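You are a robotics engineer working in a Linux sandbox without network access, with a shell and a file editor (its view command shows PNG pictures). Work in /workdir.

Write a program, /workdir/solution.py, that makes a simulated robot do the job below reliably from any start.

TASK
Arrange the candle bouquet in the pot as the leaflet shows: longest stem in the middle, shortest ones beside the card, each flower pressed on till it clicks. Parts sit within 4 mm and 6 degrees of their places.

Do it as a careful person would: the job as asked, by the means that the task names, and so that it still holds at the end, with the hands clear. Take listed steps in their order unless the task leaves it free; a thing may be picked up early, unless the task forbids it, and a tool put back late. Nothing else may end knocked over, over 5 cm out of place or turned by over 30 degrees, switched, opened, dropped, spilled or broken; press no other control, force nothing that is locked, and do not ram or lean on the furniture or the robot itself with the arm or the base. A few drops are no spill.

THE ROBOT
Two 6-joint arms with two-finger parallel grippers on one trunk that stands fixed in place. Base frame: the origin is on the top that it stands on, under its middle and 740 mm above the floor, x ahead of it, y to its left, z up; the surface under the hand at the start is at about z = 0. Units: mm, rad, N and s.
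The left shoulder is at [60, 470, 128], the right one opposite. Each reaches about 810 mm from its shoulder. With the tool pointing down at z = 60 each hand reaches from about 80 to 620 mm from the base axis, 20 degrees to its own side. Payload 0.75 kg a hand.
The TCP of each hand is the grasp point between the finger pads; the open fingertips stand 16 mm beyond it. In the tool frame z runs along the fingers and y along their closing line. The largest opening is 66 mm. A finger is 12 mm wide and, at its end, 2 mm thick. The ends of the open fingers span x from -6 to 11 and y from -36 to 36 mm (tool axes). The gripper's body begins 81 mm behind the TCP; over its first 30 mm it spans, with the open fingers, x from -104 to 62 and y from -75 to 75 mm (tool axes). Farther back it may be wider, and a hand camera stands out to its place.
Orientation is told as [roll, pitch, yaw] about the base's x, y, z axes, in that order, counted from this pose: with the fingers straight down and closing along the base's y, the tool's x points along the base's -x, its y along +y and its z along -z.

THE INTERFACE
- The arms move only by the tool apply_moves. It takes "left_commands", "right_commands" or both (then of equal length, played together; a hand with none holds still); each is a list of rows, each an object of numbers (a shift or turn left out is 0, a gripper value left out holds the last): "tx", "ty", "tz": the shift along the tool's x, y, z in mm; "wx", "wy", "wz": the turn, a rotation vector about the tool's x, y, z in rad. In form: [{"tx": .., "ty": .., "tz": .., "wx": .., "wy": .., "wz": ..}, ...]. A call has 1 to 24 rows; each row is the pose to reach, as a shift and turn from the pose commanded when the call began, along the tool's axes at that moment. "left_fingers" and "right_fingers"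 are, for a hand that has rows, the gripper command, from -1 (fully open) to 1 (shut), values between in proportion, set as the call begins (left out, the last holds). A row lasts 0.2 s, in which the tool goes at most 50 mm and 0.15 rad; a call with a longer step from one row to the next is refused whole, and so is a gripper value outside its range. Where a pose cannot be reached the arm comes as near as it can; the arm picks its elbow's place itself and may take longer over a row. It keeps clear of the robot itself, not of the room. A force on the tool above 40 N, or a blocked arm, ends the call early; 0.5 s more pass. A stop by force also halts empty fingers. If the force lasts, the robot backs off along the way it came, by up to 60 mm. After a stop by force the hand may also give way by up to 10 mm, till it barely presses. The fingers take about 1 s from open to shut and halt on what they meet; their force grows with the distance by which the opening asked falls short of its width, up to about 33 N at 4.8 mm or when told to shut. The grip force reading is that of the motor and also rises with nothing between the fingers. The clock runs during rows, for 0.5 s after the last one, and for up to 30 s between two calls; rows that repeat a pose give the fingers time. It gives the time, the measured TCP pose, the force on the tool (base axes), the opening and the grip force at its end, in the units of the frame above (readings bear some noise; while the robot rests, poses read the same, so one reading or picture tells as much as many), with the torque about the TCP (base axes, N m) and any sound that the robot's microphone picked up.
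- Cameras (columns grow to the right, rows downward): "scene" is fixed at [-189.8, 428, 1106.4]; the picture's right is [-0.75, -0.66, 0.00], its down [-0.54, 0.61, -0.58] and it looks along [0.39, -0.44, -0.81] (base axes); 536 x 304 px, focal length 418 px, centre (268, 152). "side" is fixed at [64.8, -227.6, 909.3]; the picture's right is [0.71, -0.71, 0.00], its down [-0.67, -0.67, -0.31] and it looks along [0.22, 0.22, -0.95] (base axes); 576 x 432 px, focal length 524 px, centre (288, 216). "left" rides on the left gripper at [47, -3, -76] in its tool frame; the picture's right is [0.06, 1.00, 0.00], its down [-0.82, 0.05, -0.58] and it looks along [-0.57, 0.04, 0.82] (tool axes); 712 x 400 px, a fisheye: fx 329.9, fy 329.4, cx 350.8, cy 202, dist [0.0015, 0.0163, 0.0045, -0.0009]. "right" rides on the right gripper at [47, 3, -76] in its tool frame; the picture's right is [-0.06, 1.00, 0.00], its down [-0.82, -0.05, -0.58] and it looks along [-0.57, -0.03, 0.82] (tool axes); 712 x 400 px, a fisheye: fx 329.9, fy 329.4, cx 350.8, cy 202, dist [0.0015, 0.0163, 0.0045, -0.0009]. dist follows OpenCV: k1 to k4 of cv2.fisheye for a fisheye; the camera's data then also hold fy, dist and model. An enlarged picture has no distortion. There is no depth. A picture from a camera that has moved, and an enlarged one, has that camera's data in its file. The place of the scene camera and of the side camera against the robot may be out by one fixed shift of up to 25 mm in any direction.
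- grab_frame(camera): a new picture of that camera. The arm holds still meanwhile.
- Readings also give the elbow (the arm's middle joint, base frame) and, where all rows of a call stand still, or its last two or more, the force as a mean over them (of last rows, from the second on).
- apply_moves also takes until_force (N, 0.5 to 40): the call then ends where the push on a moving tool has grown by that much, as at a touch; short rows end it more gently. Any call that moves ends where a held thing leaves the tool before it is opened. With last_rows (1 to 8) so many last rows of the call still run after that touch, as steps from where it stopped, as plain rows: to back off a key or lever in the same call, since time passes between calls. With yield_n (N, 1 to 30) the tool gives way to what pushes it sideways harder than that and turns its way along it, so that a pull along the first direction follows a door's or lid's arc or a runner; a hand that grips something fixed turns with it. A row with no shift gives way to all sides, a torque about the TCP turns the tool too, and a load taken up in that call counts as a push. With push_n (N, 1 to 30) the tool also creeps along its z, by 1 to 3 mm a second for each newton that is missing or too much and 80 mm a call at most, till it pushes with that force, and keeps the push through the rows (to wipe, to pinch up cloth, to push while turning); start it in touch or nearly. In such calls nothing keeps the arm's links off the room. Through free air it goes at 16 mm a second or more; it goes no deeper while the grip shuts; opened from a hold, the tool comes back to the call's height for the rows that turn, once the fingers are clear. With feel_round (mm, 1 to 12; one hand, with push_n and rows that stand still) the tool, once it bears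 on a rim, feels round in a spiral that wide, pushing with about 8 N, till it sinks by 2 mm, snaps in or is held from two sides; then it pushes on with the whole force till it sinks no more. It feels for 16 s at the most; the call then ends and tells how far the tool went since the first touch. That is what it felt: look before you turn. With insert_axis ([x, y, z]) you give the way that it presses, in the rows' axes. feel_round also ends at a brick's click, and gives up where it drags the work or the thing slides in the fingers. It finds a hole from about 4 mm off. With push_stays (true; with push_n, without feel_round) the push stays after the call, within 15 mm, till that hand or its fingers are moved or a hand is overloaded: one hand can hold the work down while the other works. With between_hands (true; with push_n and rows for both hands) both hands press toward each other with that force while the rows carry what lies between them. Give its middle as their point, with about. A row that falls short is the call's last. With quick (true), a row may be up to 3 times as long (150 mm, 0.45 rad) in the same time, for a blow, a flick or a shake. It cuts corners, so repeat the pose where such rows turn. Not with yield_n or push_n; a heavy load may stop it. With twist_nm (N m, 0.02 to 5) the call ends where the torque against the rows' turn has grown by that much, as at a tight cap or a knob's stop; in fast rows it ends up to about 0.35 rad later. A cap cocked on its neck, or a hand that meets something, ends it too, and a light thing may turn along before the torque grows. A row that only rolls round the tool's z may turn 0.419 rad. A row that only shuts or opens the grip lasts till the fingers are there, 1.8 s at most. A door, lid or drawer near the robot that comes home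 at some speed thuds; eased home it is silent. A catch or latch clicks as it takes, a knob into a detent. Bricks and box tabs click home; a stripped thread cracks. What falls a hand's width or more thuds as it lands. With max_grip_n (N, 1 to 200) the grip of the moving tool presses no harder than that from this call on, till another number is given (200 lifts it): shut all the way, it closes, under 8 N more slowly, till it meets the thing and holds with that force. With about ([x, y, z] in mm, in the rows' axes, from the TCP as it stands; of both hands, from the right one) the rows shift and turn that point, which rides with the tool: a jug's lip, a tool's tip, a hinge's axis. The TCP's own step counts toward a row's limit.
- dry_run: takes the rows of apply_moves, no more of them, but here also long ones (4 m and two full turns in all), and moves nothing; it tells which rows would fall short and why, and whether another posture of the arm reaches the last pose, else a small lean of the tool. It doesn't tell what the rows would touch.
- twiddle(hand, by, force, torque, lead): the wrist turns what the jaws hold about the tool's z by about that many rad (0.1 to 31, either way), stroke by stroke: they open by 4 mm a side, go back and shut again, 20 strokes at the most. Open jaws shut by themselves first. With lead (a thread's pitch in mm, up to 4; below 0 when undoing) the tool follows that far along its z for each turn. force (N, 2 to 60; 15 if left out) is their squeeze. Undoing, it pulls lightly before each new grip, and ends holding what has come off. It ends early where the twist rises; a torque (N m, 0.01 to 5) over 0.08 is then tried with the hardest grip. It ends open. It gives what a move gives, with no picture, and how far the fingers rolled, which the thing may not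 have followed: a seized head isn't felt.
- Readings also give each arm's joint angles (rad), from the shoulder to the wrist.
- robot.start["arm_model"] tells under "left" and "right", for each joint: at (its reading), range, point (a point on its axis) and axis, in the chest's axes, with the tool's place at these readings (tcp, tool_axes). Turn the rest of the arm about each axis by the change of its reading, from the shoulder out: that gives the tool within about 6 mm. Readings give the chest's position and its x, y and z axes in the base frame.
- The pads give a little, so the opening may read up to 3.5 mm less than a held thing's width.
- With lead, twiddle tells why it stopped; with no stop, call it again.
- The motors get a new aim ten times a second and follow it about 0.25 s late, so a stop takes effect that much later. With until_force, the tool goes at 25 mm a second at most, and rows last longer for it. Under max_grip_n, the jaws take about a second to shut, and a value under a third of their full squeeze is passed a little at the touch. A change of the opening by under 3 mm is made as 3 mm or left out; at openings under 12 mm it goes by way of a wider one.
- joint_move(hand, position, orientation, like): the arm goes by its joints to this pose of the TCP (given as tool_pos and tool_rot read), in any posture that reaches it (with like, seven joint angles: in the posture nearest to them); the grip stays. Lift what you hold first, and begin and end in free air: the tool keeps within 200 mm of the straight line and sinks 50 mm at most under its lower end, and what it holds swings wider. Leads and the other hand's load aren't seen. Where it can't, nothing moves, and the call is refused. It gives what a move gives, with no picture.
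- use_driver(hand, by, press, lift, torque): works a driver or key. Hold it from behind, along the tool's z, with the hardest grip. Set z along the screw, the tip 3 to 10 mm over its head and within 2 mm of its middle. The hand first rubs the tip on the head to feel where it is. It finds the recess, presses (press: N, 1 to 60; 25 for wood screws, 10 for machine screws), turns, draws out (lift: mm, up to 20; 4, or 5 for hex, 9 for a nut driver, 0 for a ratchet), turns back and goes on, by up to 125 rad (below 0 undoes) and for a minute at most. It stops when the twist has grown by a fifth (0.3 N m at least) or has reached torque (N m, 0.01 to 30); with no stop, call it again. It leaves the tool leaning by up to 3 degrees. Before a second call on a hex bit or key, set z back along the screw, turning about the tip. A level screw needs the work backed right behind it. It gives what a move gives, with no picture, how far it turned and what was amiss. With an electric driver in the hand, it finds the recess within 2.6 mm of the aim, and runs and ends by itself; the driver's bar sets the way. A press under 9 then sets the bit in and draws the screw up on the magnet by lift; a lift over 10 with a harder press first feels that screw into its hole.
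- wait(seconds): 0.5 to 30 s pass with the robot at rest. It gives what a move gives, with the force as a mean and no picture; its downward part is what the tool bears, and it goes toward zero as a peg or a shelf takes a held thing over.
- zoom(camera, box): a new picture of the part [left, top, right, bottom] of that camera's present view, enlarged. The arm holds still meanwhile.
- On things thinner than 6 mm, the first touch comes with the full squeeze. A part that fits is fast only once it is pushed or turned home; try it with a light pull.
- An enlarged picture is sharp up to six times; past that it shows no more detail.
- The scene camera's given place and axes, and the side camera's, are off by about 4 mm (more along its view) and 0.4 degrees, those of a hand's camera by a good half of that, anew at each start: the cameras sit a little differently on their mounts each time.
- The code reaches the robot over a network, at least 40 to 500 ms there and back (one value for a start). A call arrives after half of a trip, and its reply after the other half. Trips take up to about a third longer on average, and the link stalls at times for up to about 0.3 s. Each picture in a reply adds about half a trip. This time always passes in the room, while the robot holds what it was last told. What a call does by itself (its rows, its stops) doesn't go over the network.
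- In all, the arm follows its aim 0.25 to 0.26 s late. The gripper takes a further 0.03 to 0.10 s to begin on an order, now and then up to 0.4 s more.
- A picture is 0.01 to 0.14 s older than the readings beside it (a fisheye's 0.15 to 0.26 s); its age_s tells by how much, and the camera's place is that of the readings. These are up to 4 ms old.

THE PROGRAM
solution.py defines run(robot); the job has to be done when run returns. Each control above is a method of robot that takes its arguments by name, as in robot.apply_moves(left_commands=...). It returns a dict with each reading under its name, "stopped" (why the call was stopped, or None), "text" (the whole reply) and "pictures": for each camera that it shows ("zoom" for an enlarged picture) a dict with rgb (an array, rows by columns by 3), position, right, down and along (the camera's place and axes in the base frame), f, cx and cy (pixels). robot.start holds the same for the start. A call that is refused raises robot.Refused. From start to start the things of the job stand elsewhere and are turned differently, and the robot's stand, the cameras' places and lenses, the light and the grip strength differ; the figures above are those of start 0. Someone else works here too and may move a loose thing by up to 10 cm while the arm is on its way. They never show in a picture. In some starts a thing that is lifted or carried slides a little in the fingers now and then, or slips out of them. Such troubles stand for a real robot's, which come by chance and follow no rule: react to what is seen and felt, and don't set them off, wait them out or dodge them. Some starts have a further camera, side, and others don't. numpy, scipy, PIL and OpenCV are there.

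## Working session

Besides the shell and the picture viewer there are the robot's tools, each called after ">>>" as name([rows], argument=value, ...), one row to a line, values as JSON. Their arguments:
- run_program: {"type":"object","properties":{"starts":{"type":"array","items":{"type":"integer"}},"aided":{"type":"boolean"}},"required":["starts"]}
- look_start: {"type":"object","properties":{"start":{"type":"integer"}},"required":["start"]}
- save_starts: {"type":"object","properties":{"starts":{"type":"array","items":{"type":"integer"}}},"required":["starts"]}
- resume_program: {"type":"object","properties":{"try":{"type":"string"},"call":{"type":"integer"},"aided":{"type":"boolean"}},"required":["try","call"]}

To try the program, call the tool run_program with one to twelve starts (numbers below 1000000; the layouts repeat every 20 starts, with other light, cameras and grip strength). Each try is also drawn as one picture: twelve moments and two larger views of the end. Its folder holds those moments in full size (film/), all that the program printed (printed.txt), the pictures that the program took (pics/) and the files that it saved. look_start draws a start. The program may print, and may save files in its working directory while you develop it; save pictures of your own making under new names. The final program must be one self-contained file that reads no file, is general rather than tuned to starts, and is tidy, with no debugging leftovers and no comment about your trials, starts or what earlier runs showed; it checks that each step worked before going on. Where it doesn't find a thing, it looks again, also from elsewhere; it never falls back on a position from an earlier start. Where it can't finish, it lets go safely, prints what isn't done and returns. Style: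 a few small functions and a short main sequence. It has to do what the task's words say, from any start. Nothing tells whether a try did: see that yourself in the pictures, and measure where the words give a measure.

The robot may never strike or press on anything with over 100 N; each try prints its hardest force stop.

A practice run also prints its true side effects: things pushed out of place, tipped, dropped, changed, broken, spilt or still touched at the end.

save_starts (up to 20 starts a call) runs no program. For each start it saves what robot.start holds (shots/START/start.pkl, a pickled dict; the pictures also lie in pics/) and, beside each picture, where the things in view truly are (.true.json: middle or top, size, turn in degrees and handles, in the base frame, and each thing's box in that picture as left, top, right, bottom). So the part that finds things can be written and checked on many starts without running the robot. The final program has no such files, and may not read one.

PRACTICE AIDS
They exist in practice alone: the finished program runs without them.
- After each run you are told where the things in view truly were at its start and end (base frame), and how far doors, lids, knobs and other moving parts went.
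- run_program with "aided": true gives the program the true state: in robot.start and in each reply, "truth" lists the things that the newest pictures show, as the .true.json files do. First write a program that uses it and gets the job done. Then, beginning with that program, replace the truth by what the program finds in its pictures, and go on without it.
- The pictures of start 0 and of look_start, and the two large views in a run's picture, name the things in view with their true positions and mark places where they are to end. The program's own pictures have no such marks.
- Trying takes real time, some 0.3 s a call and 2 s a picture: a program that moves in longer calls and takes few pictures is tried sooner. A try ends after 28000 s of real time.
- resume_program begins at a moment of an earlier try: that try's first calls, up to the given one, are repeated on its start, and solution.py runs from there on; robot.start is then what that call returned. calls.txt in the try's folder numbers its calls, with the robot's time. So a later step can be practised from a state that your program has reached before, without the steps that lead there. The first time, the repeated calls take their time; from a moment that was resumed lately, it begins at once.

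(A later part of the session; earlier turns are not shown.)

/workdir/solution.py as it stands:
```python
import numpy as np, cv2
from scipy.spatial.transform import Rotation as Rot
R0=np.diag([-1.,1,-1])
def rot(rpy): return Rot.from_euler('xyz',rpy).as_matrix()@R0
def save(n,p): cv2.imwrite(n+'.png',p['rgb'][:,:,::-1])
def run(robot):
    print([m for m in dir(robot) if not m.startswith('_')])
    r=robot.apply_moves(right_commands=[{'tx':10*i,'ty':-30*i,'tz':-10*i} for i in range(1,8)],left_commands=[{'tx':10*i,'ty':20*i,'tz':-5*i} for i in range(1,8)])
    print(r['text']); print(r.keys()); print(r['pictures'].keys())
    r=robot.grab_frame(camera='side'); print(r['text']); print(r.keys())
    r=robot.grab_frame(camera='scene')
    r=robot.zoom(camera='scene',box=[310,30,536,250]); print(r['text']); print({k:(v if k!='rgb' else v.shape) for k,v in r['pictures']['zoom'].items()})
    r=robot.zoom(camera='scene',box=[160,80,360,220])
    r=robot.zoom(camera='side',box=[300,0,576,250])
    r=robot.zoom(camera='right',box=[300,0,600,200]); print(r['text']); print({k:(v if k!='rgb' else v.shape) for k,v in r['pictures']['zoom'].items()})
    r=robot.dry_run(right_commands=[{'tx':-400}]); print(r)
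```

>>> run_program(starts=[3], aided=true)

```text
start 3: the program ran to its end; ended at 3 s after 8 calls; force stops 0; side effects: none; picture: runs/002_start3/film.png
truly, at the start (base frame, mm): terracotta pot middle [355.0, -20.0, 38.0], turned -87.0 degrees; long flower stem middle [288.0, 196.0, 86.0], turned -69.0 degrees; medium flower stem middle [309.0, 142.0, 67.0], turned -69.0 degrees; medium flower stem middle [233.0, 172.0, 67.0], turned -69.0 degrees; short flower stem middle [253.0, 120.0, 48.0], turned -69.0 degrees; short flower stem middle [177.0, 150.0, 48.0], turned -69.0 degrees; greeting pick middle [197.0, 98.0, 38.0], turned -69.0 degrees; pink peony candle middle [359.0, -159.0, 20.0], turned -134.0 degrees; purple tulip candle middle [227.0, -81.0, 17.0], turned 168.0 degrees; purple tulip candle middle [261.0, -229.0, 17.0], turned 69.0 degrees; yellow rose candle middle [157.0, -96.0, 19.0], turned -111.0 degrees; yellow rose candle middle [71.0, -99.0, 19.0], turned -24.0 degrees; stem block middle [243.0, 146.0, 14.0], turned -69.0 degrees; leaflet middle [602.0, -126.0, 133.0], turned -90.0 degrees; brass-footed wick middle [230.0, 325.0, 45.0], turned -90.0 degrees; yellow wax layer middle [320.0, 340.0, 8.0], turned -90.0 degrees
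truly, at the end (base frame, mm): terracotta pot middle [355.0, -20.0, 38.0], turned -87.0 degrees; long flower stem middle [288.0, 196.0, 86.0], turned -69.0 degrees; medium flower stem middle [309.0, 142.0, 67.0], turned -69.0 degrees; medium flower stem middle [233.0, 172.0, 67.0], turned -69.0 degrees; short flower stem middle [253.0, 120.0, 48.0], turned -69.0 degrees; short flower stem middle [177.0, 150.0, 48.0], turned -69.0 degrees; greeting pick middle [197.0, 98.0, 38.0], turned -69.0 degrees; pink peony candle middle [359.0, -159.0, 20.0], turned -134.0 degrees; purple tulip candle middle [227.0, -81.0, 17.0], turned 168.0 degrees; purple tulip candle middle [261.0, -229.0, 17.0], turned 69.0 degrees; yellow rose candle middle [157.0, -96.0, 19.0], turned -111.0 degrees; yellow rose candle middle [71.0, -99.0, 19.0], turned -24.0 degrees; brass-footed wick middle [230.0, 325.0, 45.0], turned -90.0 degrees; yellow wax layer middle [320.0, 340.0, 8.0], turned -90.0 degrees; brass-footed wick middle [230.0, 395.0, 45.0], turned -90.0 degrees; stem block middle [243.0, 146.0, 14.0], turned -69.0 degrees
 here)', 'right hand would fall short': 'row 1 (row 1: joint 5 at its end (1 is at the shoulder); short by 167.0 mm and 0.0 rad; no clear posture reaches the last pose from here)', 'truth': [{'name': 'terracotta pot', 'centre': [355.0, -20.0, 38.0], 'size': [124.0, 124.0, 75.0], 'yaw': -87.0, 'tilt': 0, 'foot_top_z': [0.0, 75.0]}, {'name': 'long flower stem', 'centre': [288.0, 196.0, 86.0], 'size': [29.0, 16.0, 160.0], 'yaw': -69.0, 'tilt': 2, 'foot_top_z': [6.0, 166.0]}, {'name': 'medium flower stem', 'centre': [309.0, 142.0, 67.0], 'size': [29.0, 16.0, 122.0], 'yaw': -69.0, 'tilt': 0, 'foot_top_z': [6.0, 128.0]}, {'name': 'medium flower stem', 'centre': [233.0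, 172.0, 67.0], 'size': [29.0, 16.0, 122.0], 'yaw': -69.0, 'tilt': 0, 'foot_top_z': [6.0, 128.0]}, {'name': 'short flower stem', 'centre': [253.0, 120.0, 48.0], 'size': [29.0, 16.0, 84.0], 'yaw': -69.0, 'tilt': 0, 'foot_top_z': [6.0, 91.0]}, {'name': 'short flower stem', 'centre': [177.0, 150.0, 48.0], 'size': [29.0, 16.0, 84.0], 'yaw': -69.0, 'tilt': 0, 'foot_top_z': [6.0, 91.0]}, {'name': 'greeting pick', 'centre': [197.0, 98.0, 38.0], 'size': [42.0, 4.0, 64.0], 'yaw': -69.0, 'tilt': 0, 'foot_top_z': [6.0, 70.0]}, {'name': 'pink peony candle', 'centre': [359.0, -159.0, 20.0], 'size': [46.0, 46.0, 39.0], 'yaw': -134.0, 'tilt': 0, 'foot_top_z': [0.0, 39.0]}, {'name': 'purple tulip candle', 'centre': [227.0, -81.0, 17.0], 'size': [34.0, 34.0, 45.0], 'yaw': 168.0, 'tilt': 90, 'foot_top_z': [0.0, 34.0]}, {'name': 'purple tulip candle', 'centre': [261.0, -229.0, 17.0], 'size': [34.0, 34.0, 45.0], 'yaw': 69.0, 'tilt': 90, 'foot_top_z': [0.0, 34.0]}, {'name': 'yellow rose candle', 'centre': [157.0, -96.0, 19.0], 'size': [38.0, 38.0, 37.0], 'yaw': -111.0, 'tilt': 0, 'foot_top_z': [0.0, 37.0]}, {'name': 'yellow rose candle', 'centre': [71.0, -99.0, 19.0], 'size': [38.0, 38.0, 37.0], 'yaw': -24.0, 'tilt': 0, 'foot_top_z': [0.0, 37.0]}, {'name': 'brass-footed wick', 'centre': [230.0, 325.0, 45.0], 'size': [16.0, 16.0, 90.0], 'yaw': -90.0, 'tilt': 0, 'foot_top_z': [0.0, 90.0]}, {'name': 'yellow wax layer', 'centre': [320.0, 340.0, 8.0], 'size': [186.0, 52.0, 16.0], 'yaw': -90.0, 'tilt': 0, 'foot_top_z': [0.0, 16.0]}, {'name': 'brass-footed wick', 'centre': [230.0, 395.0, 45.0], 'size': [16.0, 16.0, 90.0], 'yaw': -90.0, 'tilt': 0, 'foot_top_z': [0.0, 90.0]}, {'name': 'stem block', 'centre': [243.0, 146.0, 14.0], 'size': [110.0, 170.0, 28.0], 'yaw': -69.0, 'tilt': 0, 'foot_top_z': [0.0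, 28.0]}], 'pictures': {}}
```

```bash
cd /workdir; ls -R runs/002_start3; cut -c1-700 runs/002_start3/printed.txt; cat runs/002_start3/calls.txt
```

```text
runs/002_start3:
calls.txt
film
film.png
pics
printed.txt
solution.py

runs/002_start3/film:
00_0s.png
01_0s.png
02_0s.png
03_2s.png
04_2s.png
05_2s.png
06_2s.png
07_2s.png
08_2s.png
09_3s.png
10_3s.png
11_3s.png

runs/002_start3/pics:
000_left.json
000_left.png
000_right.json
000_right.png
000_scene.json
000_scene.png
000_side.json
000_side.png
002_side.json
002_side.png
003_scene.json
003_scene.png
004_zoom.json
004_zoom.png
005_zoom.json
005_zoom.png
006_zoom.json
006_zoom.png
007_zoom.json
007_zoom.png
['Refused', 'start']
time_s: 2.0
left_tool_pos: [259.0, 271.8, 313.3]
left_tool_rot: [0.005, 0.009, -0.004]
left_force: [4.3, -4.3, 5.5]
left_ft_torque: [-0.09, -0.2, 0.03]
left_finger_gap: 66.0
left_gripper_force: 0.1
left_joint angles: [0.78, -0.216, 0.0, 1.52, 0.003, 1.848, 0.777]
left_elbow: [55.1, 473.9, 434.0]
right_tool_pos: [266.7, -313.8, 314.1]
right_tool_rot: [-0.002, 0.007, 0.004]
right_force: [3.8, 2.8, 3.8]
right_ft_torque: [0.16, -0.16, -0.02]
right_finger_gap: 66.0
right_gripper_force: 0.1
right_joint angles: [0.644, -0.288, 0.0, 1.585, 0.003, 1.852, 0.641]
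right_elbow: [37.1, -487.1, 432.9]
left joints allow a turn about the tool's z of: [3.84, -2.269]
right joints allow a turn about the tool's z of: [2.269, -3.665]
chest position: [0.2, -0.1, 128.1]
chest axes: [[1.0, 0.0, 0.0], [0.0, 1.0, 0.0], [0.0, 0.0, 1.0]]
dict_keys(['stopped', 'text', 'time_s', 'left_tool_pos', 'left_tool_rot', 'left_force', 'left_ft_torque', 'left_finger_gap', 'left_gripper_force', 'left_joint angles', 'left_elbow', 'right_tool_pos', 'right_tool_rot', 'right_force', 'right_ft_torque', 'right_finger_gap', 'right_gripper_force', 'right_joint angles', 'right_elbow', "left joints allow a turn about the tool's z of", "right joints allow a turn about the tool's z of", 'chest position', 'chest axes', 'truth', 'pictures'])
dict_keys([])
taken
dict_keys(['stopped', 'text', 'taken', 'truth', 'pictures'])
1.38 times; it has an f, cx and cy of its own
{'position': array([-151. , -563. ,  711.4]), 'right': array([ 0.7954, -0.606 ,  0.    ]), 'down': array([-0.3838, -0.5037, -0.774 ]), 'along': array([ 0.469 ,  0.6156, -0.6332]), 'f': 577.1, 'cx': 165.7, 'cy': 168.6, 'age_s': 0.046, 'rgb': (304, 536, 3)}
1.69 times; it has an f, cx and cy of its own
{'position': array([ 218.5, -310.8,  389.7]), 'right': array([ 0.0561,  0.9984, -0.0011]), 'down': array([ 0.8213, -0.0455,  0.5688]), 'along': array([ 0.5678, -0.0327, -0.8225]), 'f': 557.4, 'cx': 99.0, 'cy': 606.4, 'age_s': 0.237, 'rgb': (712, 712, 3)}
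{'stopped': None, 'text': 'right hand would fall short: row 1 (row 1: joint 5 at its end (1 is at the shoulder); short by 167.0 mm and 0.0 rad; no clear posture reaches the last pose from here)', 'right hand would fall short': 'row 1 (row 1: joint 5 at its end (1 is at the shoulder); short by 167.0 mm and 0.0 rad; no clear posture reaches the last pose from here)', 'truth': [{'name': 'terracotta pot', 'centre': [355.0, -20.0, 38.0], 'size': [124.0, 124.0, 75.0], 'yaw': -87.0, 'tilt': 0, 'foot_top_z': [0.0, 75.0]}, {'name': 'long flower stem', 'centre': [288.0, 196.0, 86.0], 'size': [29.0, 16.0, 160.0], 'yaw': -69.0, 'tilt': 2, 'foot_top_z': [6.0, 166.0]}, {'name': 'medium flower stem', 'cent
1 2.0 s apply_moves
2 2.2 s grab_frame
3 2.3 s grab_frame
4 2.5 s zoom
5 2.6 s zoom
6 2.8 s zoom
7 2.9 s zoom
8 3.1 s dry_run
```

View /workdir/runs/002_start3/film.png

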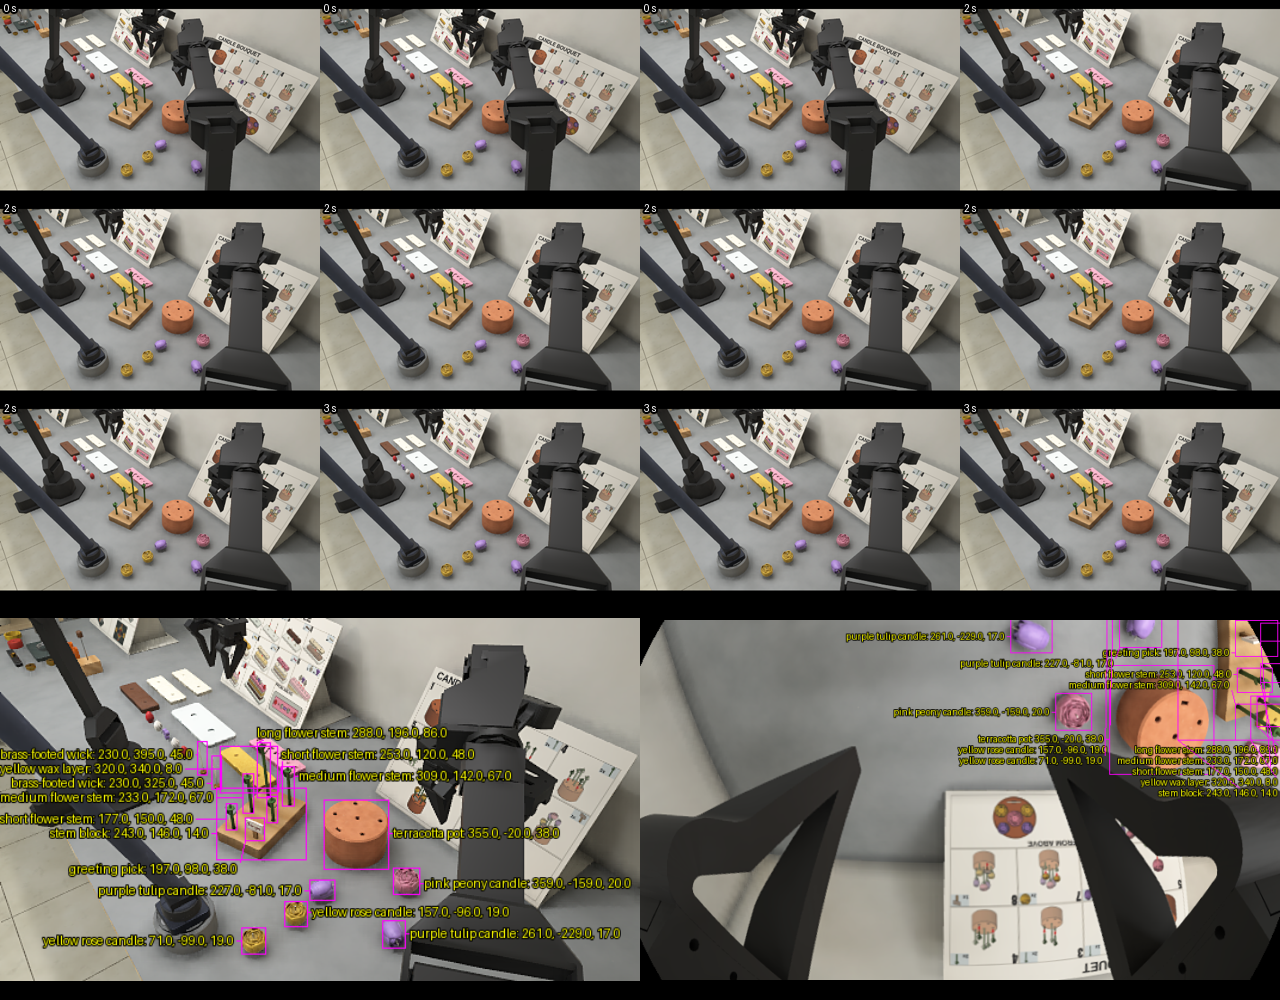

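```bash
cd /workdir; mkdir -p dev; cat > dev/base.py <<'E'
import numpy as np, cv2, pickle
from scipy.spatial.transform import Rotation as Rot
R0=np.diag([-1.,1,-1])
def rot(rpy): return Rot.from_euler('xyz',rpy).as_matrix()@R0
def save(n,p): cv2.imwrite(n+'.png',p['rgb'][:,:,::-1])
class Arm:
    def __init__(s,robot,h):
        s.r=robot; s.h=h; s.last=robot.start; s.p,s.R=s.meas()
    def meas(s):
        return np.array(s.last[s.h+'_tool_pos']),rot(s.last[s.h+'_tool_rot'])
    def go(s,p,R=None,step=40,hold=0,**kw):
        R=s.R if R is None else R
        p=np.array(p,float)
        while True:
            d=s.R.T@(p-s.p); w=Rot.from_matrix(s.R.T@R).as_rotvec()
            n=max(1,int(np.ceil(max(np.linalg.norm(d)/step,np.linalg.norm(w)/0.12))))
            m=min(n,24-hold)
            rows=[dict(zip(('tx','ty','tz','wx','wy','wz'),map(float,np.r_[d,w]*i/n))) for i in range(1,m+1)]
            rows+=rows[-1:]*hold
            if 'fingers' in kw: kw[s.h+'_fingers']=kw.pop('fingers')
            s.last=s.r.apply_moves(**{s.h+'_commands':rows},**kw)
            s.p=s.p+s.R@d*m/n; s.R=s.R@Rot.from_rotvec(w*m/n).as_matrix()
            if s.last['stopped']: print('STOP',s.last['stopped']); break
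            if m==n: break
        return s.last
    def rep(s,t=''):
        p,R=s.meas(); print(t,s.h,'cmd',s.p.round(1),'err',(p-s.p).round(1),np.degrees(Rot.from_matrix(R@s.R.T).as_rotvec()).round(2),'F',s.last[s.h+'_force'],'gap',s.last[s.h+'_finger_gap'],'q',s.last[s.h+'_joint angles'])
def project(c,P):
    P=np.atleast_2d(P)-c['position']; x,y,z=P@c['right'],P@c['down'],P@c['along']
    if c.get('model')=='fisheye':
        r=np.hypot(x,y); t=np.arctan2(r,z); k=c['dist']; td=t*(1+k[0]*t**2+k[1]*t**4+k[2]*t**6+k[3]*t**8)
        return np.c_[c['cx']+c['f']*td*x/r,c['cy']+c['fy']*td*y/r]
    return np.c_[c['cx']+c['f']*x/z,c['cy']+c['f']*y/z]
def zoom_at(robot,cam,P,half):
    c=robot.grab_frame(camera=cam)['pictures'][cam]; u,v=project(c,P)[0]
    h,w=c['rgb'].shape[:2]
    box=[int(max(0,u-half)),int(max(0,v-half)),int(min(w,u+half)),int(min(h,v+half))]
    r=robot.zoom(camera=cam,box=box); print(cam,box,r['text'])
    return r['pictures']['zoom']
E
cat dev/base.py > solution.py; cat >> solution.py <<'E'
def run(robot):
    L,R=Arm(robot,'left'),Arm(robot,'right')
    L.go([250,330,300],rot([0,0,0])); L.rep()
    for y in (-20,-130,-230):
      for z,pit in ((330,-0.35),(230,-0.35)):
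        R.go([400,y,z],rot([0,pit,0])); R.rep()
        c=robot.grab_frame(camera='right')['pictures']['right']
        r=robot.zoom(camera='right',box=[230,30,480,280]); print(r['text'])
    R.go([250,-330,300],rot([0,0,0])); R.rep()
    robot.grab_frame(camera='scene')
    robot.zoom(camera='scene',box=[340,50,536,250])
    robot.zoom(camera='side',box=[300,0,576,250])
E
```

```text
(no output)
```

>>> run_program(starts=[3])

```text
start 3: the program ran to its end; ended at 13 s after 23 calls; force stops 0; side effects: none; picture: runs/003_start3/film.png
truly, at the start (base frame, mm): terracotta pot middle [355.0, -20.0, 38.0], turned -87.0 degrees; long flower stem middle [288.0, 196.0, 86.0], turned -69.0 degrees; medium flower stem middle [309.0, 142.0, 67.0], turned -69.0 degrees; medium flower stem middle [233.0, 172.0, 67.0], turned -69.0 degrees; short flower stem middle [253.0, 120.0, 48.0], turned -69.0 degrees; short flower stem middle [177.0, 150.0, 48.0], turned -69.0 degrees; greeting pick middle [197.0, 98.0, 38.0], turned -69.0 degrees; pink peony candle middle [359.0, -159.0, 20.0], turned -134.0 degrees; purple tulip candle middle [227.0, -81.0, 17.0], turned 168.0 degrees; purple tulip candle middle [261.0, -229.0, 17.0], turned 69.0 degrees; yellow rose candle middle [157.0, -96.0, 19.0], turned -111.0 degrees; yellow rose candle middle [71.0, -99.0, 19.0], turned -24.0 degrees; stem block middle [243.0, 146.0, 14.0], turned -69.0 degrees; leaflet middle [602.0, -126.0, 133.0], turned -90.0 degrees; brass-footed wick middle [230.0, 325.0, 45.0], turned -90.0 degrees; yellow wax layer middle [320.0, 340.0, 8.0], turned -90.0 degrees
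truly, at the end (base frame, mm): terracotta pot middle [355.0, -20.0, 38.0], turned -87.0 degrees; long flower stem middle [288.0, 196.0, 86.0], turned -69.0 degrees; medium flower stem middle [309.0, 142.0, 67.0], turned -69.0 degrees; medium flower stem middle [233.0, 172.0, 67.0], turned -69.0 degrees; short flower stem middle [253.0, 120.0, 48.0], turned -69.0 degrees; short flower stem middle [177.0, 150.0, 48.0], turned -69.0 degrees; greeting pick middle [197.0, 98.0, 38.0], turned -69.0 degrees; pink peony candle middle [359.0, -159.0, 20.0], turned -134.0 degrees; purple tulip candle middle [227.0, -81.0, 17.0], turned 168.0 degrees; purple tulip candle middle [261.0, -229.0, 17.0], turned 69.0 degrees; yellow rose candle middle [157.0, -96.0, 19.0], turned -111.0 degrees; yellow rose candle middle [71.0, -99.0, 19.0], turned -24.0 degrees; brass-footed wick middle [230.0, 325.0, 45.0], turned -90.0 degrees; brass-footed wick middle [230.0, 395.0, 45.0], turned -90.0 degrees; yellow wax layer middle [320.0, 340.0, 8.0], turned -90.0 degrees; wax strawberry middle [225.0, 485.0, 16.0], turned -90.0 degrees
 left cmd [250. 330. 300.] err [2.8 1.3 1.5] [-0.34 -0.23  0.06] F [4.0, -2.4, 4.9] gap 66.0 q [0.621, -0.375, 0.0, 1.703, 0.002, 1.81, 0.623]
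 right cmd [400. -20. 330.] err [-32.  -44.7 -41.8] [-0.16 10.03 -0.16] F [-1.1, -2.8, -1.1] gap 66.0 q [0.979, 0.726, 0.0, 0.234, -0.168, 2.08, 0.89]
2.45 times; it has an f, cx and cy of its own
 right cmd [400. -20. 230.] err [-47.6 -44.9 -47.4] [-1.3  10.65 -0.05] F [8.2, 12.3, 2.4] gap 66.0 q [1.005, 0.454, 0.0, 1.089, -0.15, 1.529, 1.002]
2.45 times; it has an f, cx and cy of its own
 right cmd [ 400. -130.  330.] err [-28.7 -39.9 -49. ] [-0.5  10.43 -0.13] F [5.2, 5.5, 1.8] gap 66.0 q [0.826, 0.201, 0.0, 1.141, -0.129, 1.691, 0.803]
2.45 times; it has an f, cx and cy of its own
 right cmd [ 400. -130.  230.] err [-49.6 -46.9 -45.1] [-0.62 10.94 -0.04] F [6.3, 7.6, 1.9] gap 66.0 q [0.85, 0.119, 0.0, 1.574, -0.129, 1.351, 0.871]
2.45 times; it has an f, cx and cy of its own
 right cmd [ 400. -230.  330.] err [-31.3 -45.3 -49.4] [-4.0e-01  1.1e+01  1.0e-02] F [0.7, 0.3, -4.1] gap 66.0 q [0.616, -0.054, 0.0, 1.468, -0.096, 1.602, 0.606]
2.45 times; it has an f, cx and cy of its own
 right cmd [ 400. -230.  230.] err [-49.9 -41.2 -42.8] [ 0.   10.83  0.  ] F [5.7, 5.2, 1.8] gap 66.0 q [0.656, -0.099, 0.0, 1.831, -0.101, 1.285, 0.679]
2.45 times; it has an f, cx and cy of its own
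 right cmd [ 250. -330.  300.] err [-35.6 -46.  -18.6] [-1.000e-02  1.031e+01  1.100e-01] F [-0.8, 0.2, -5.0] gap 66.0 q [0.459, -0.471, 0.0, 1.855, 0.086, 1.918, 0.48]
```

```bash
cd /workdir; ls runs/003_start3/pics/*.png; cat > dev/mont.py <<'E'
import cv2,numpy as np,sys
def mont(files,out,cols=2,w=None,rot=False):
    ims=[cv2.imread(f) for f in files]
    if rot: ims=[i[::-1,::-1].copy() for i in ims]
    w=w or max(i.shape[1] for i in ims)
    ims=[cv2.resize(i,(w,int(i.shape[0]*w/i.shape[1])),interpolation=cv2.INTER_CUBIC if w>i.shape[1] else cv2.INTER_AREA) for i in ims]
    h=max(i.shape[0] for i in ims)
    ims=[np.pad(i,((0,h-i.shape[0]),(0,0),(0,0))) for i in ims]
    for i,f in zip(ims,files): cv2.putText(i,f.split('/')[-1][:-4],(4,16),0,0.5,(0,0,255),1)
    while len(ims)%cols: ims.append(ims[0]*0)
    cv2.imwrite(out,np.vstack([np.hstack(ims[i:i+cols]) for i in range(0,len(ims),cols)]))
if __name__=='__main__':
    a=sys.argv[1:]
    rot='-r' in a
    if rot: a.remove('-r')
    mont(a[2:],'/tmp/m.png',int(a[0]),int(a[1]) or None,rot)
E
python3 dev/mont.py -r 2 0 $(ls runs/003_start3/pics/*zoom.png | head -6)
```

```text
runs/003_start3/pics/000_left.png
runs/003_start3/pics/000_right.png
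runs/003_start3/pics/000_scene.png
runs/003_start3/pics/000_side.png
runs/003_start3/pics/003_right.png
runs/003_start3/pics/004_zoom.png
runs/003_start3/pics/006_right.png
runs/003_start3/pics/007_zoom.png
runs/003_start3/pics/010_right.png
runs/003_start3/pics/011_zoom.png
runs/003_start3/pics/013_right.png
runs/003_start3/pics/014_zoom.png
runs/003_start3/pics/016_right.png
runs/003_start3/pics/017_zoom.png
runs/003_start3/pics/019_right.png
runs/003_start3/pics/020_zoom.png
runs/003_start3/pics/023_scene.png
runs/003_start3/pics/024_zoom.png
runs/003_start3/pics/025_zoom.png
```

View /tmp/m.png

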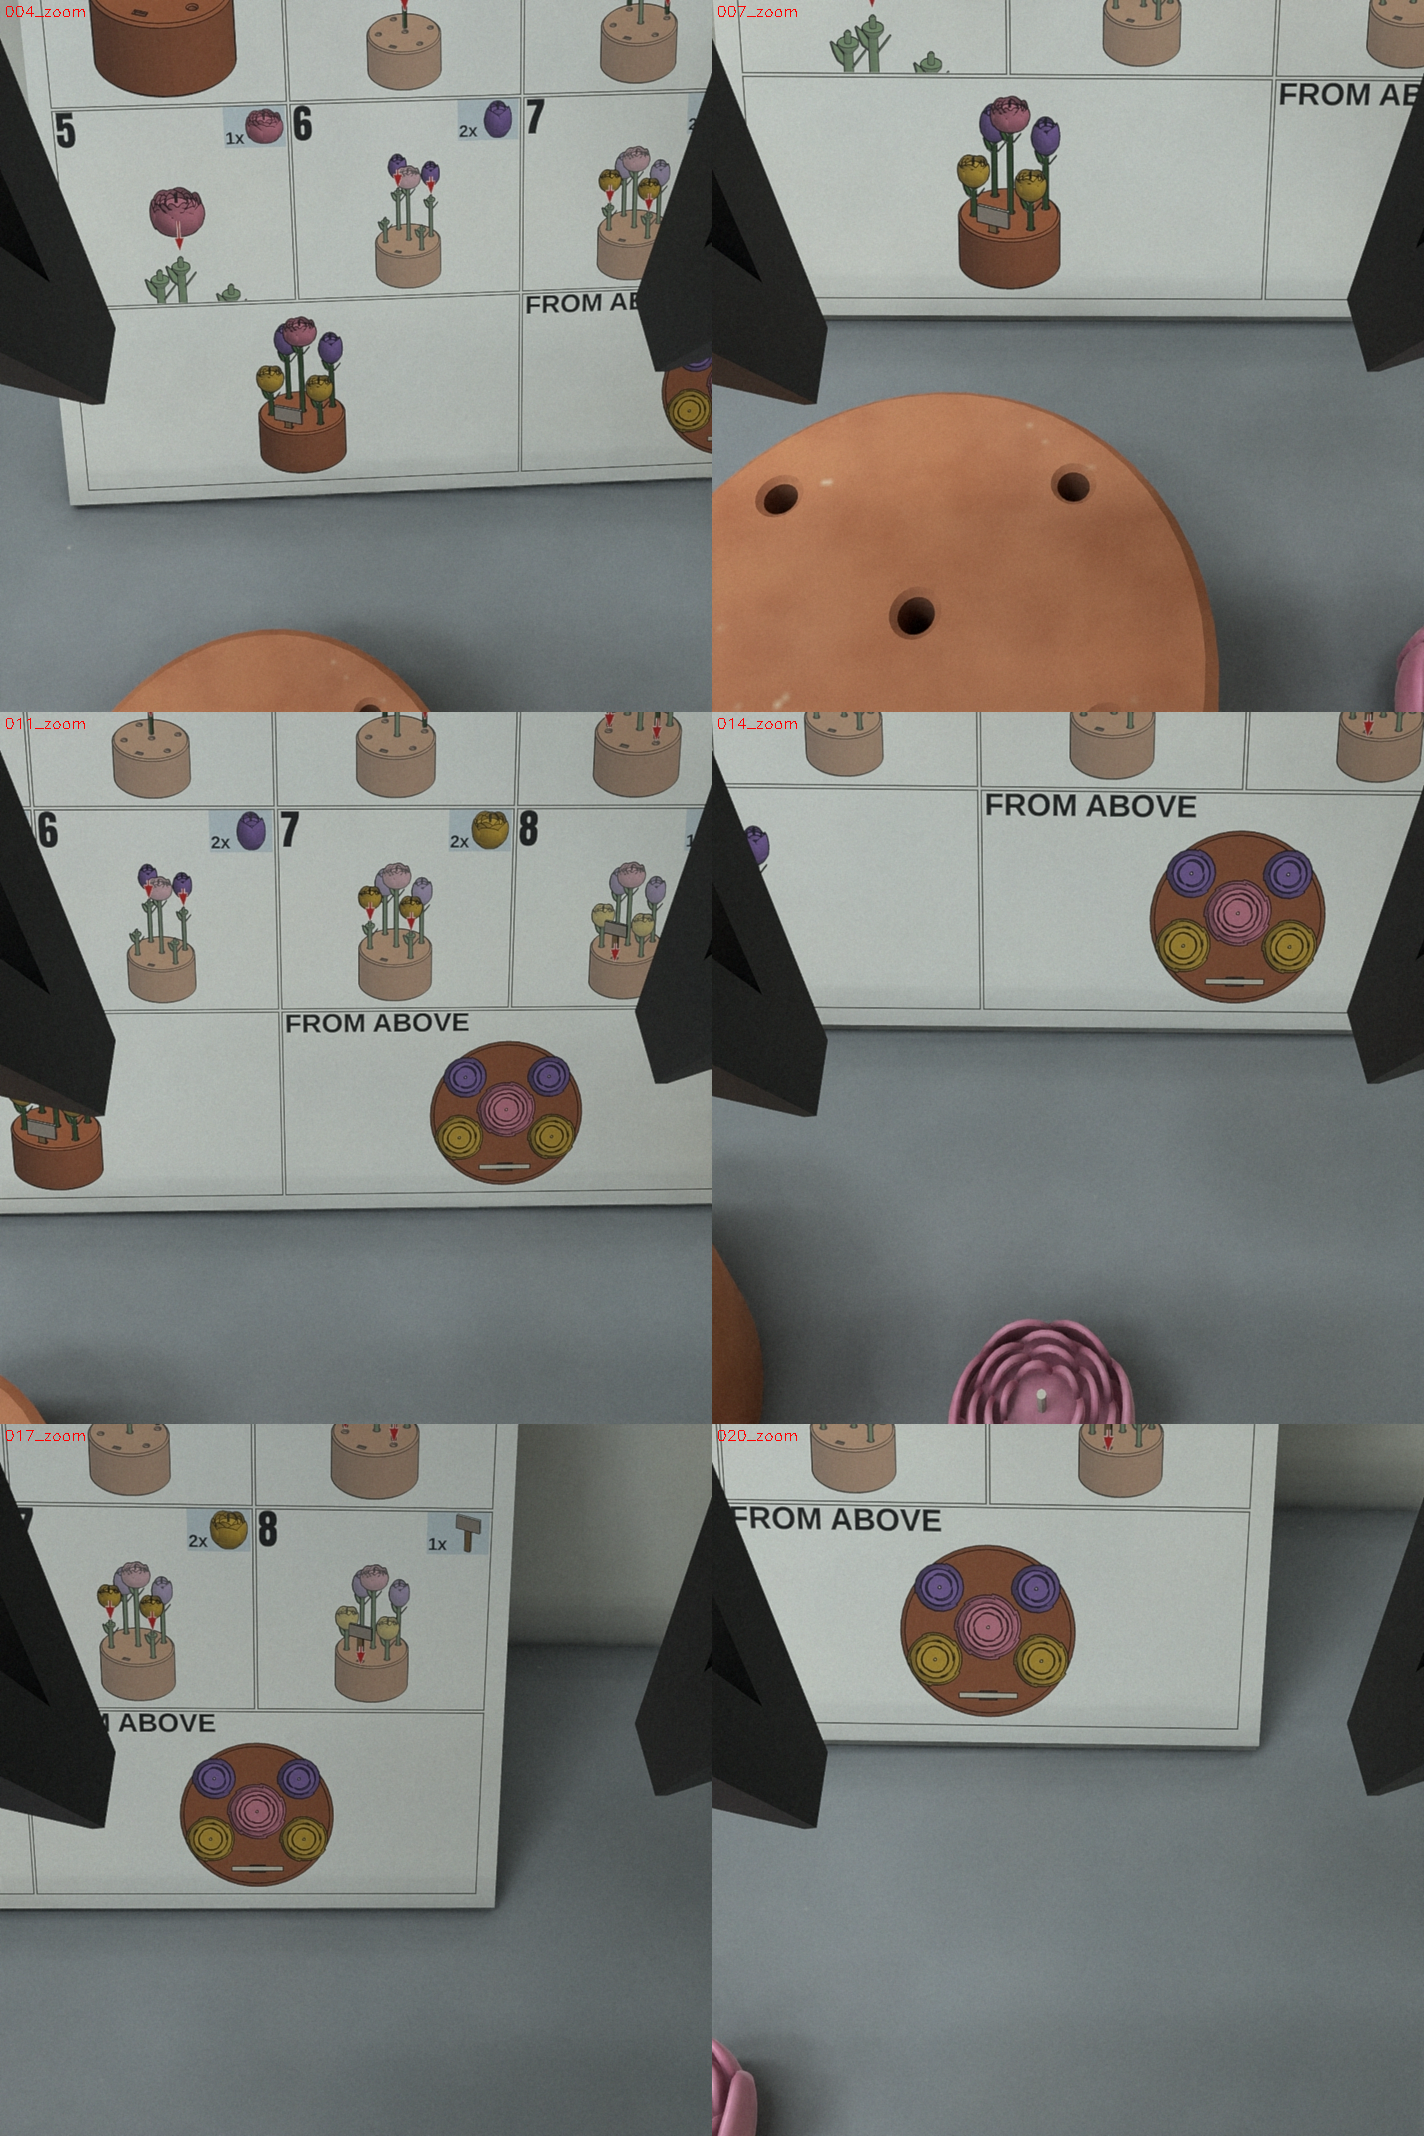

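```bash
cd /workdir; cat > dev/base.py <<'E'
import numpy as np, cv2, pickle
from scipy.spatial.transform import Rotation as Rot
R0=np.diag([-1.,1,-1])
def rot(rpy): return Rot.from_euler('xyz',rpy).as_matrix()@R0
def Rz(a): c,s=np.cos(a),np.sin(a); return np.array([[c,-s,0],[s,c,0],[0,0,1.]])
def Ry(a): c,s=np.cos(a),np.sin(a); return np.array([[c,0,s],[0,1.,0],[-s,0,c]])
def Rx(a): c,s=np.cos(a),np.sin(a); return np.array([[1.,0,0],[0,c,-s],[0,s,c]])
def unit(v): v=np.asarray(v,float); return v/np.linalg.norm(v)
SG={'left':-1,'right':1}
LO=np.array([-3.054,-1.815,0.25,-3.054,-1.832,-3.054]); HI=np.array([3.054,1.221,3.106,3.054,2.199,3.054])
def fk(h,q):
    s=SG[h]; A=Rz(s*q[0]); S=np.array([60,-470.*s,128])
    E=S+A@Ry(q[1])@[60,0,300]; B=A@Ry(q[1]+q[2]); W=E+B[:,2]*300
    R=B@Rz(s*q[3])@Ry(q[4])@Rz(s*q[5])
    return W+R[:,2]*199.8,R
def ik(h,p,R):
    s=SG[h]; W=p-R[:,2]*199.8-[60,-470*s,128]; az=np.arctan2(W[1],W[0]); r=np.hypot(W[0],W[1]); d=np.hypot(r,W[2]); a=np.hypot(60,300)
    c=(d*d-a*a-9e4)/(600*a)
    if abs(c)>1: return None
    e=np.arccos(c); up=np.arctan2(r,W[2])-np.arctan2(300*np.sin(e),a+300*c)
    q2=up-np.arctan2(60,300); q4=up+e-q2
    M=(Rz(az)@Ry(q2+q4)).T@R
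    q=np.array([s*az,q2,q4,s*np.arctan2(M[1,2],M[0,2]),np.arccos(np.clip(M[2,2],-1,1)),s*np.arctan2(M[2,1],-M[2,0])])
    return q if np.all(q>LO) and np.all(q<HI) else None
CAMP={'left':np.array([47,-3,-76.]),'right':np.array([47,3,-76.])}
def tool_R(az,tilt,roll=0):
    "fingers lean by tilt from straight down toward azimuth az; roll 0: camera on the lower side"
    return Rz(az)@Ry(np.pi-tilt)@Rz(roll)
def look_pose(h,target,az,elev,dist,roll=0,off=0.3):
    "camera looks toward az, elev below level; the target is 'off' rad from tool z"
    R=tool_R(az,np.pi/2-elev,roll)@Ry(off)
    cam=np.array(target)-dist*(R@Ry(-off))[:,2]
    return cam-R@CAMP[h],R
def save(n,p): cv2.imwrite(n+'.png',p['rgb'][:,:,::-1])
class Arm:
    def __init__(s,robot,h):
        s.r=robot; s.h=h; s.last=robot.start; s.p,s.R=s.meas()
    def meas(s):
        return np.array(s.last[s.h+'_tool_pos']),rot(s.last[s.h+'_tool_rot'])
    def q(s): return np.delete(s.last[s.h+'_joint angles'],2)
    def rows(s,poses,**kw):
        rows=[dict(zip(('tx','ty','tz','wx','wy','wz'),map(float,np.r_[s.R.T@(p-s.p),Rot.from_matrix(s.R.T@R).as_rotvec()]))) for p,R in poses]
        if 'fingers' in kw: kw[s.h+'_fingers']=kw.pop('fingers')
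        s.last=s.r.apply_moves(**{s.h+'_commands':rows},**kw)
        s.p,s.R=poses[-1]
        if s.last['stopped']: print('STOP',s.last['stopped'])
        if 'short' in s.last['text']: print(s.last['text'])
        return s.last
    def go(s,p,R=None,step=40,hold=0,**kw):
        R=s.R if R is None else R
        p=np.array(p,float); p0,Ra=s.p,s.R
        w=Rot.from_matrix(Ra.T@R).as_rotvec()
        n=max(1,int(np.ceil(max(np.linalg.norm(p-p0)/step,np.linalg.norm(w)/0.12))))
        P=[(p0+(p-p0)*i/n,Ra@Rot.from_rotvec(w*i/n).as_matrix()) for i in range(1,n+1)]; P+=P[-1:]*hold
        for i in range(0,len(P),20):
            if s.rows(P[i:i+20],**kw)['stopped']: break
        return s.last
    def jgo(s,p,R,**kw):
        q1=ik(s.h,np.array(p,float),R); q0=ik(s.h,s.p,s.R)
        if q1 is None: print('unreachable',p); return None
        Q=[fk(s.h,q0+(q1-q0)*t) for t in np.linspace(0,1,400)]
        P=[]; a=Q[0]
        for b,c in zip(Q[1:],Q[2:]):
            if np.linalg.norm(c[0]-a[0])>40 or Rot.from_matrix(a[1].T@c[1]).magnitude()>0.13: P.append(b); a=b
        P.append(Q[-1])
        for i in range(0,len(P),20):
            if s.rows(P[i:i+20],**kw)['stopped']: break
        return s.last
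    def rep(s,t=''):
        p,R=s.meas(); print(t,s.h,'cmd',s.p.round(1),'err',(p-s.p).round(1),np.degrees(Rot.from_matrix(R@s.R.T).as_rotvec()).round(2),'F',s.last[s.h+'_force'],'gap',s.last[s.h+'_finger_gap'],'q',s.q())
def project(c,P):
    P=np.atleast_2d(P)-c['position']; x,y,z=P@c['right'],P@c['down'],P@c['along']
    if c.get('model')=='fisheye':
        r=np.hypot(x,y); t=np.arctan2(r,z); k=c['dist']; td=t*(1+k[0]*t**2+k[1]*t**4+k[2]*t**6+k[3]*t**8)
        return np.c_[c['cx']+c['f']*td*x/r,c['cy']+c['fy']*td*y/r]
    return np.c_[c['cx']+c['f']*x/z,c['cy']+c['f']*y/z]
def zoom_at(robot,cam,P,half,c=None):
    c=c or robot.grab_frame(camera=cam)['pictures'][cam]; u,v=project(c,P)[0]
    h,w=c['rgb'].shape[:2]
    box=[int(max(0,u-half)),int(max(0,v-half)),int(min(w,u+half)),int(min(h,v+half))]
    try: r=robot.zoom(camera=cam,box=box)
    except robot.Refused as e: print(e); return None
    return r['pictures']['zoom']
E
cat > /tmp/t.py <<'E'
exec(open('/workdir/dev/base.py').read())
d=pickle.load(open('/workdir/shots/3/start.pkl','rb'))
for h in SG:
    q=np.delete(d[h+'_joint angles'],2); p,R=fk(h,q); print(p,d[h+'_tool_pos'],np.abs(R-rot(d[h+'_tool_rot'])).max(), ik(h,p,R)-q)
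for roll in (0,np.pi):
  for az in (-1.9,-1.57,-1.2,-0.8):
    for el in (0.2,0.5,0.8):
        p,R=look_pose('left',[250,150,90],az,el,230,roll); print(roll,az,el,p.round(),None if (q:=ik('left',p,R)) is None else q.round(2))
E
python3 /tmp/t.py
```

```text
[327.04027499 132.17576924 274.89075909] [326.7, 132.2, 275.2] 0.0023821171451333667 [ 0.00000000e+00  1.66533454e-16 -4.44089210e-16 -9.97465999e-18
  2.22044605e-16  0.00000000e+00]
[ 335.78802451 -106.84776358  240.47139159] [335.8, -107.4, 240.4] 0.0009405525424384855 [ 0.00000000e+00  0.00000000e+00 -6.66133815e-16 -1.73472348e-17
  4.44089210e-16 -1.11022302e-16]
0 -1.9 0.2 [297. 278. 141.] [ 0.09  0.01  2.25  1.04  1.43 -2.28]
0 -1.9 0.5 [290. 258. 178.] [ 0.28 -0.17  2.12  0.8   1.33 -1.87]
0 -1.9 0.8 [280. 228. 209.] [ 0.56 -0.2   1.93  0.47  1.33 -1.44]
0 -1.57 0.2 [253. 286. 141.] [ 0.04 -0.31  2.59  1.2   1.22 -2.2 ]
0 -1.57 0.5 [253. 265. 178.] [ 0.33 -0.46  2.37  0.83  1.1  -1.59]
0 -1.57 0.8 [253. 234. 209.] [ 0.65 -0.38  2.09  0.41  1.16 -1.04]
0 -1.2 0.2 [203. 278. 141.] [ 0.34 -0.83  2.88  1.33  0.75 -1.75]
0 -1.2 0.5 [211. 258. 178.] [ 0.68 -0.76  2.55  0.54  0.73 -0.81]
0 -1.2 0.8 [222. 229. 209.] [ 0.88 -0.51  2.19  0.17  1.02 -0.38]
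0 -0.8 0.2 [157. 250. 141.] [ 1.83 -0.75  2.85 -1.33  0.89  1.87]
0 -0.8 0.5 [172. 235. 178.] [ 1.46 -0.73  2.54 -0.64  0.79  0.99]
0 -0.8 0.8 [194. 212. 209.] [ 1.22 -0.51  2.19 -0.22  1.04  0.49]
3.141592653589793 -1.9 0.2 [294. 288.  97.] [-0.02  0.51  2.29  1.27  1.78  0.32]
3.141592653589793 -1.9 0.5 [291. 280. 139.] [0.01 0.17 2.31 1.2  1.6  0.63]
3.141592653589793 -1.9 0.8 [285. 261. 177.] [ 0.15 -0.1   2.23  1.06  1.45  1.  ]
3.141592653589793 -1.57 0.2 [247. 295.  97.] [-0.13  0.43  2.68  1.45  1.67  0.03]
3.141592653589793 -1.57 0.5 [247. 287. 139.] [-0.07 -0.11  2.69  1.41  1.44  0.57]
3.141592653589793 -1.57 0.8 [247. 266. 177.] [ 0.15 -0.43  2.53  1.19  1.2   1.15]
3.141592653589793 -1.2 0.2 [195. 284.  97.] [ 0.01  0.7   3.07  1.82  1.87 -0.61]
3.141592653589793 -1.2 0.5 [198. 276. 139.] [ 0.17 -0.63  3.06  1.86  1.07  0.7 ]
3.141592653589793 -1.2 0.8 [205. 257. 177.] [ 0.54 -0.86  2.76  1.16  0.62  1.71]
3.141592653589793 -0.8 0.2 [147. 252.  97.] [ 2.17  0.54  2.99 -1.72  1.74  0.39]
3.141592653589793 -0.8 0.5 [153. 246. 139.] [ 2.05 -0.46  2.98 -1.71  1.23 -0.62]
3.141592653589793 -0.8 0.8 [167. 231. 177.] [ 1.7  -0.76  2.72 -1.24  0.82 -1.49]
```

```bash
cd /workdir; cat dev/base.py > solution.py; cat >> solution.py <<'E'
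def run(robot):
    L,R=Arm(robot,'left'),Arm(robot,'right')
    L.jgo([250,380,320],rot([0,0,0])); L.rep()
    # top row of the leaflet
    p,Q=look_pose('right',[640,-120,215],0.3,0.5,330,0,0.6); R.jgo(p,Q); R.rep()
    c=robot.grab_frame(camera='right')['pictures']['right']
    for y in (20,-70,-170,-270): zoom_at(robot,'right',[640,y,205],65,c)
    R.jgo([250,-250,300],rot([0,0,0]))
    # stems from the side
    p,Q=look_pose('right',[243,146,90],1.45,0.15,260,0,0.35); R.jgo(p+[0,0,100],Q); R.go(p,Q); R.rep()
    c=robot.grab_frame(camera='right')['pictures']['right']
    zoom_at(robot,'right',[243,146,90],130,c)
    for P in ([288,196,150],[309,142,110],[253,120,75],[177,150,75],[197,98,50]): zoom_at(robot,'right',P,45,c)
    R.go(p+[0,0,120],Q)
    # stems from the robot side
    p,Q=look_pose('left',[243,146,70],0.0,0.8,250,0,0.35); L.jgo(p,Q); L.rep()
    c=robot.grab_frame(camera='left')['pictures']['left']
    zoom_at(robot,'left',[243,146,70],130,c)
    for P in ([288,196,150],[253,120,75],[177,150,75],[197,98,50]): zoom_at(robot,'left',P,45,c)
    L.jgo([250,380,320],rot([0,0,0]))
    for P,az,el in (([261,-229,17],1.2,0.6),([227,-81,17],0.2,0.8),([261,-229,17],1.2,1.4),([157,-96,17],1.2,0.6),([359,-159,17],1.0,0.6),([355,-20,75],1.0,1.3)):
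        p,Q=look_pose('right',P,az,el,230,0,0.35); R.jgo(p,Q); R.rep()
        zoom_at(robot,'right',P,50 if P[2]<50 else 110)
    R.jgo([250,-250,300],rot([0,0,0]))
E
```

```text
(no output)
```

>>> run_program(starts=[3])

```text
start 3: the program ran to its end; ended at 35 s after 44 calls; force stops 0; side effects: none; picture: runs/004_start3/film.png
truly, at the start (base frame, mm): terracotta pot middle [355.0, -20.0, 38.0], turned -87.0 degrees; long flower stem middle [288.0, 196.0, 86.0], turned -69.0 degrees; medium flower stem middle [309.0, 142.0, 67.0], turned -69.0 degrees; medium flower stem middle [233.0, 172.0, 67.0], turned -69.0 degrees; short flower stem middle [253.0, 120.0, 48.0], turned -69.0 degrees; short flower stem middle [177.0, 150.0, 48.0], turned -69.0 degrees; greeting pick middle [197.0, 98.0, 38.0], turned -69.0 degrees; pink peony candle middle [359.0, -159.0, 20.0], turned -134.0 degrees; purple tulip candle middle [227.0, -81.0, 17.0], turned 168.0 degrees; purple tulip candle middle [261.0, -229.0, 17.0], turned 69.0 degrees; yellow rose candle middle [157.0, -96.0, 19.0], turned -111.0 degrees; yellow rose candle middle [71.0, -99.0, 19.0], turned -24.0 degrees; stem block middle [243.0, 146.0, 14.0], turned -69.0 degrees; leaflet middle [602.0, -126.0, 133.0], turned -90.0 degrees; brass-footed wick middle [230.0, 325.0, 45.0], turned -90.0 degrees; yellow wax layer middle [320.0, 340.0, 8.0], turned -90.0 degrees
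truly, at the end (base frame, mm): terracotta pot middle [355.0, -20.0, 38.0], turned -87.0 degrees; long flower stem middle [288.0, 196.0, 86.0], turned -69.0 degrees; medium flower stem middle [309.0, 142.0, 67.0], turned -69.0 degrees; medium flower stem middle [233.0, 172.0, 67.0], turned -69.0 degrees; short flower stem middle [253.0, 120.0, 48.0], turned -69.0 degrees; short flower stem middle [177.0, 150.0, 48.0], turned -69.0 degrees; greeting pick middle [197.0, 98.0, 38.0], turned -69.0 degrees; pink peony candle middle [359.0, -159.0, 20.0], turned -134.0 degrees; purple tulip candle middle [227.0, -81.0, 17.0], turned 168.0 degrees; purple tulip candle middle [261.0, -229.0, 17.0], turned 69.0 degrees; yellow rose candle middle [157.0, -96.0, 19.0], turned -111.0 degrees; yellow rose candle middle [71.0, -99.0, 19.0], turned -24.0 degrees; brass-footed wick middle [230.0, 395.0, 45.0], turned -90.0 degrees; brass-footed wick middle [230.0, 325.0, 45.0], turned -90.0 degrees; yellow wax layer middle [320.0, 340.0, 8.0], turned -90.0 degrees; wax strawberry middle [225.0, 485.0, 16.0], turned -90.0 degrees
 left cmd [250. 380. 320.] err [1.6 2.6 2.8] [-0.52 -0.29  0.17] F [3.8, -1.2, 5.3] gap 66.0 q [ 0.422 -0.442  1.681  0.007  1.895  0.428]
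 right cmd [ 437.2 -185.9  326.8] err [ 0.1  2.6 -6.6] [-0.15  1.2  -0.01] F [8.5, 7.4, 6.3] gap 66.0 q [ 0.724  0.155  1.129 -0.18   1.443  0.41 ]
 right cmd [225.8 -21.  133.7] err [-1.  -1.8  5.6] [ 0.24 -1.2   0.47] F [-0.7, 0.7, 2.3] gap 66.0 q [ 1.087  0.056  2.203  2.039  0.354 -2.265]
 left cmd [142.8 149.  199.2] err [0.5 2.2 4.9] [-0.63 -0.3   0.12] F [-0.2, -1.0, 3.9] gap 66.0 q [ 1.567 -0.129  1.857 -0.431  1.417  1.641]
 right cmd [ 224.9 -330.2  112.4] err [1.6 1.8 3.2] [ 0.99 -0.48  0.1 ] F [4.3, 3.7, 0.5] gap 66.0 q [ 0.241 -0.702  2.683  0.684  0.883 -1.332]
 right cmd [ 143.  -101.1  131.8] err [-0.9 -2.4  0.4] [ 0.21 -0.26  0.13] F [-0.6, -6.2, -1.1] gap 66.0 q [ 1.567  0.037  1.915 -0.461  1.138  1.55 ]
 right cmd [ 261.5 -236.   160.5] err [-1.   0.3 -6. ] [-0.52  0.2  -0.23] F [0.9, 0.5, -4.4] gap 66.0 q [ 0.897 -0.017  1.852 -0.056  1.489 -0.29 ]
 right cmd [ 120.9 -197.2  112.4] err [ 3.9 -0.7  1.9] [-0.22 -0.61 -0.12] F [1.8, 5.0, 1.3] gap 66.0 q [ 1.445 -0.525  2.585 -0.321  0.501  0.48 ]
 right cmd [ 303.5 -251.   112.4] err [-5.   0.7 -1. ] [ 0.18 -0.17  0.48] F [-4.1, -3.6, 0.2] gap 66.0 q [ 0.602 -0.333  2.456  0.511  0.49  -0.798]
unreachable [346.34811831 -39.02695453 217.13795871]
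 right cmd [ 303.5 -251.   112.4] err [-5.   0.7 -1. ] [ 0.18 -0.17  0.48] F [-4.1, -3.6, 0.2] gap 66.0 q [ 0.602 -0.333  2.456  0.511  0.49  -0.798]
```

```bash
cd /workdir; Z=($(ls runs/004_start3/pics/*zoom.png)); echo ${#Z[@]}; python3 dev/mont.py -r 4 420 ${Z[@]:0:4}; cp /tmp/m.png /tmp/m1.png;  python3 dev/mont.py -r 3 600 ${Z[@]:4:6}; cp /tmp/m.png /tmp/m2.png; python3 dev/mont.py -r 3 500 ${Z[@]:10:12}; cp /tmp/m.png /tmp/m3.png
```

```text
21
```

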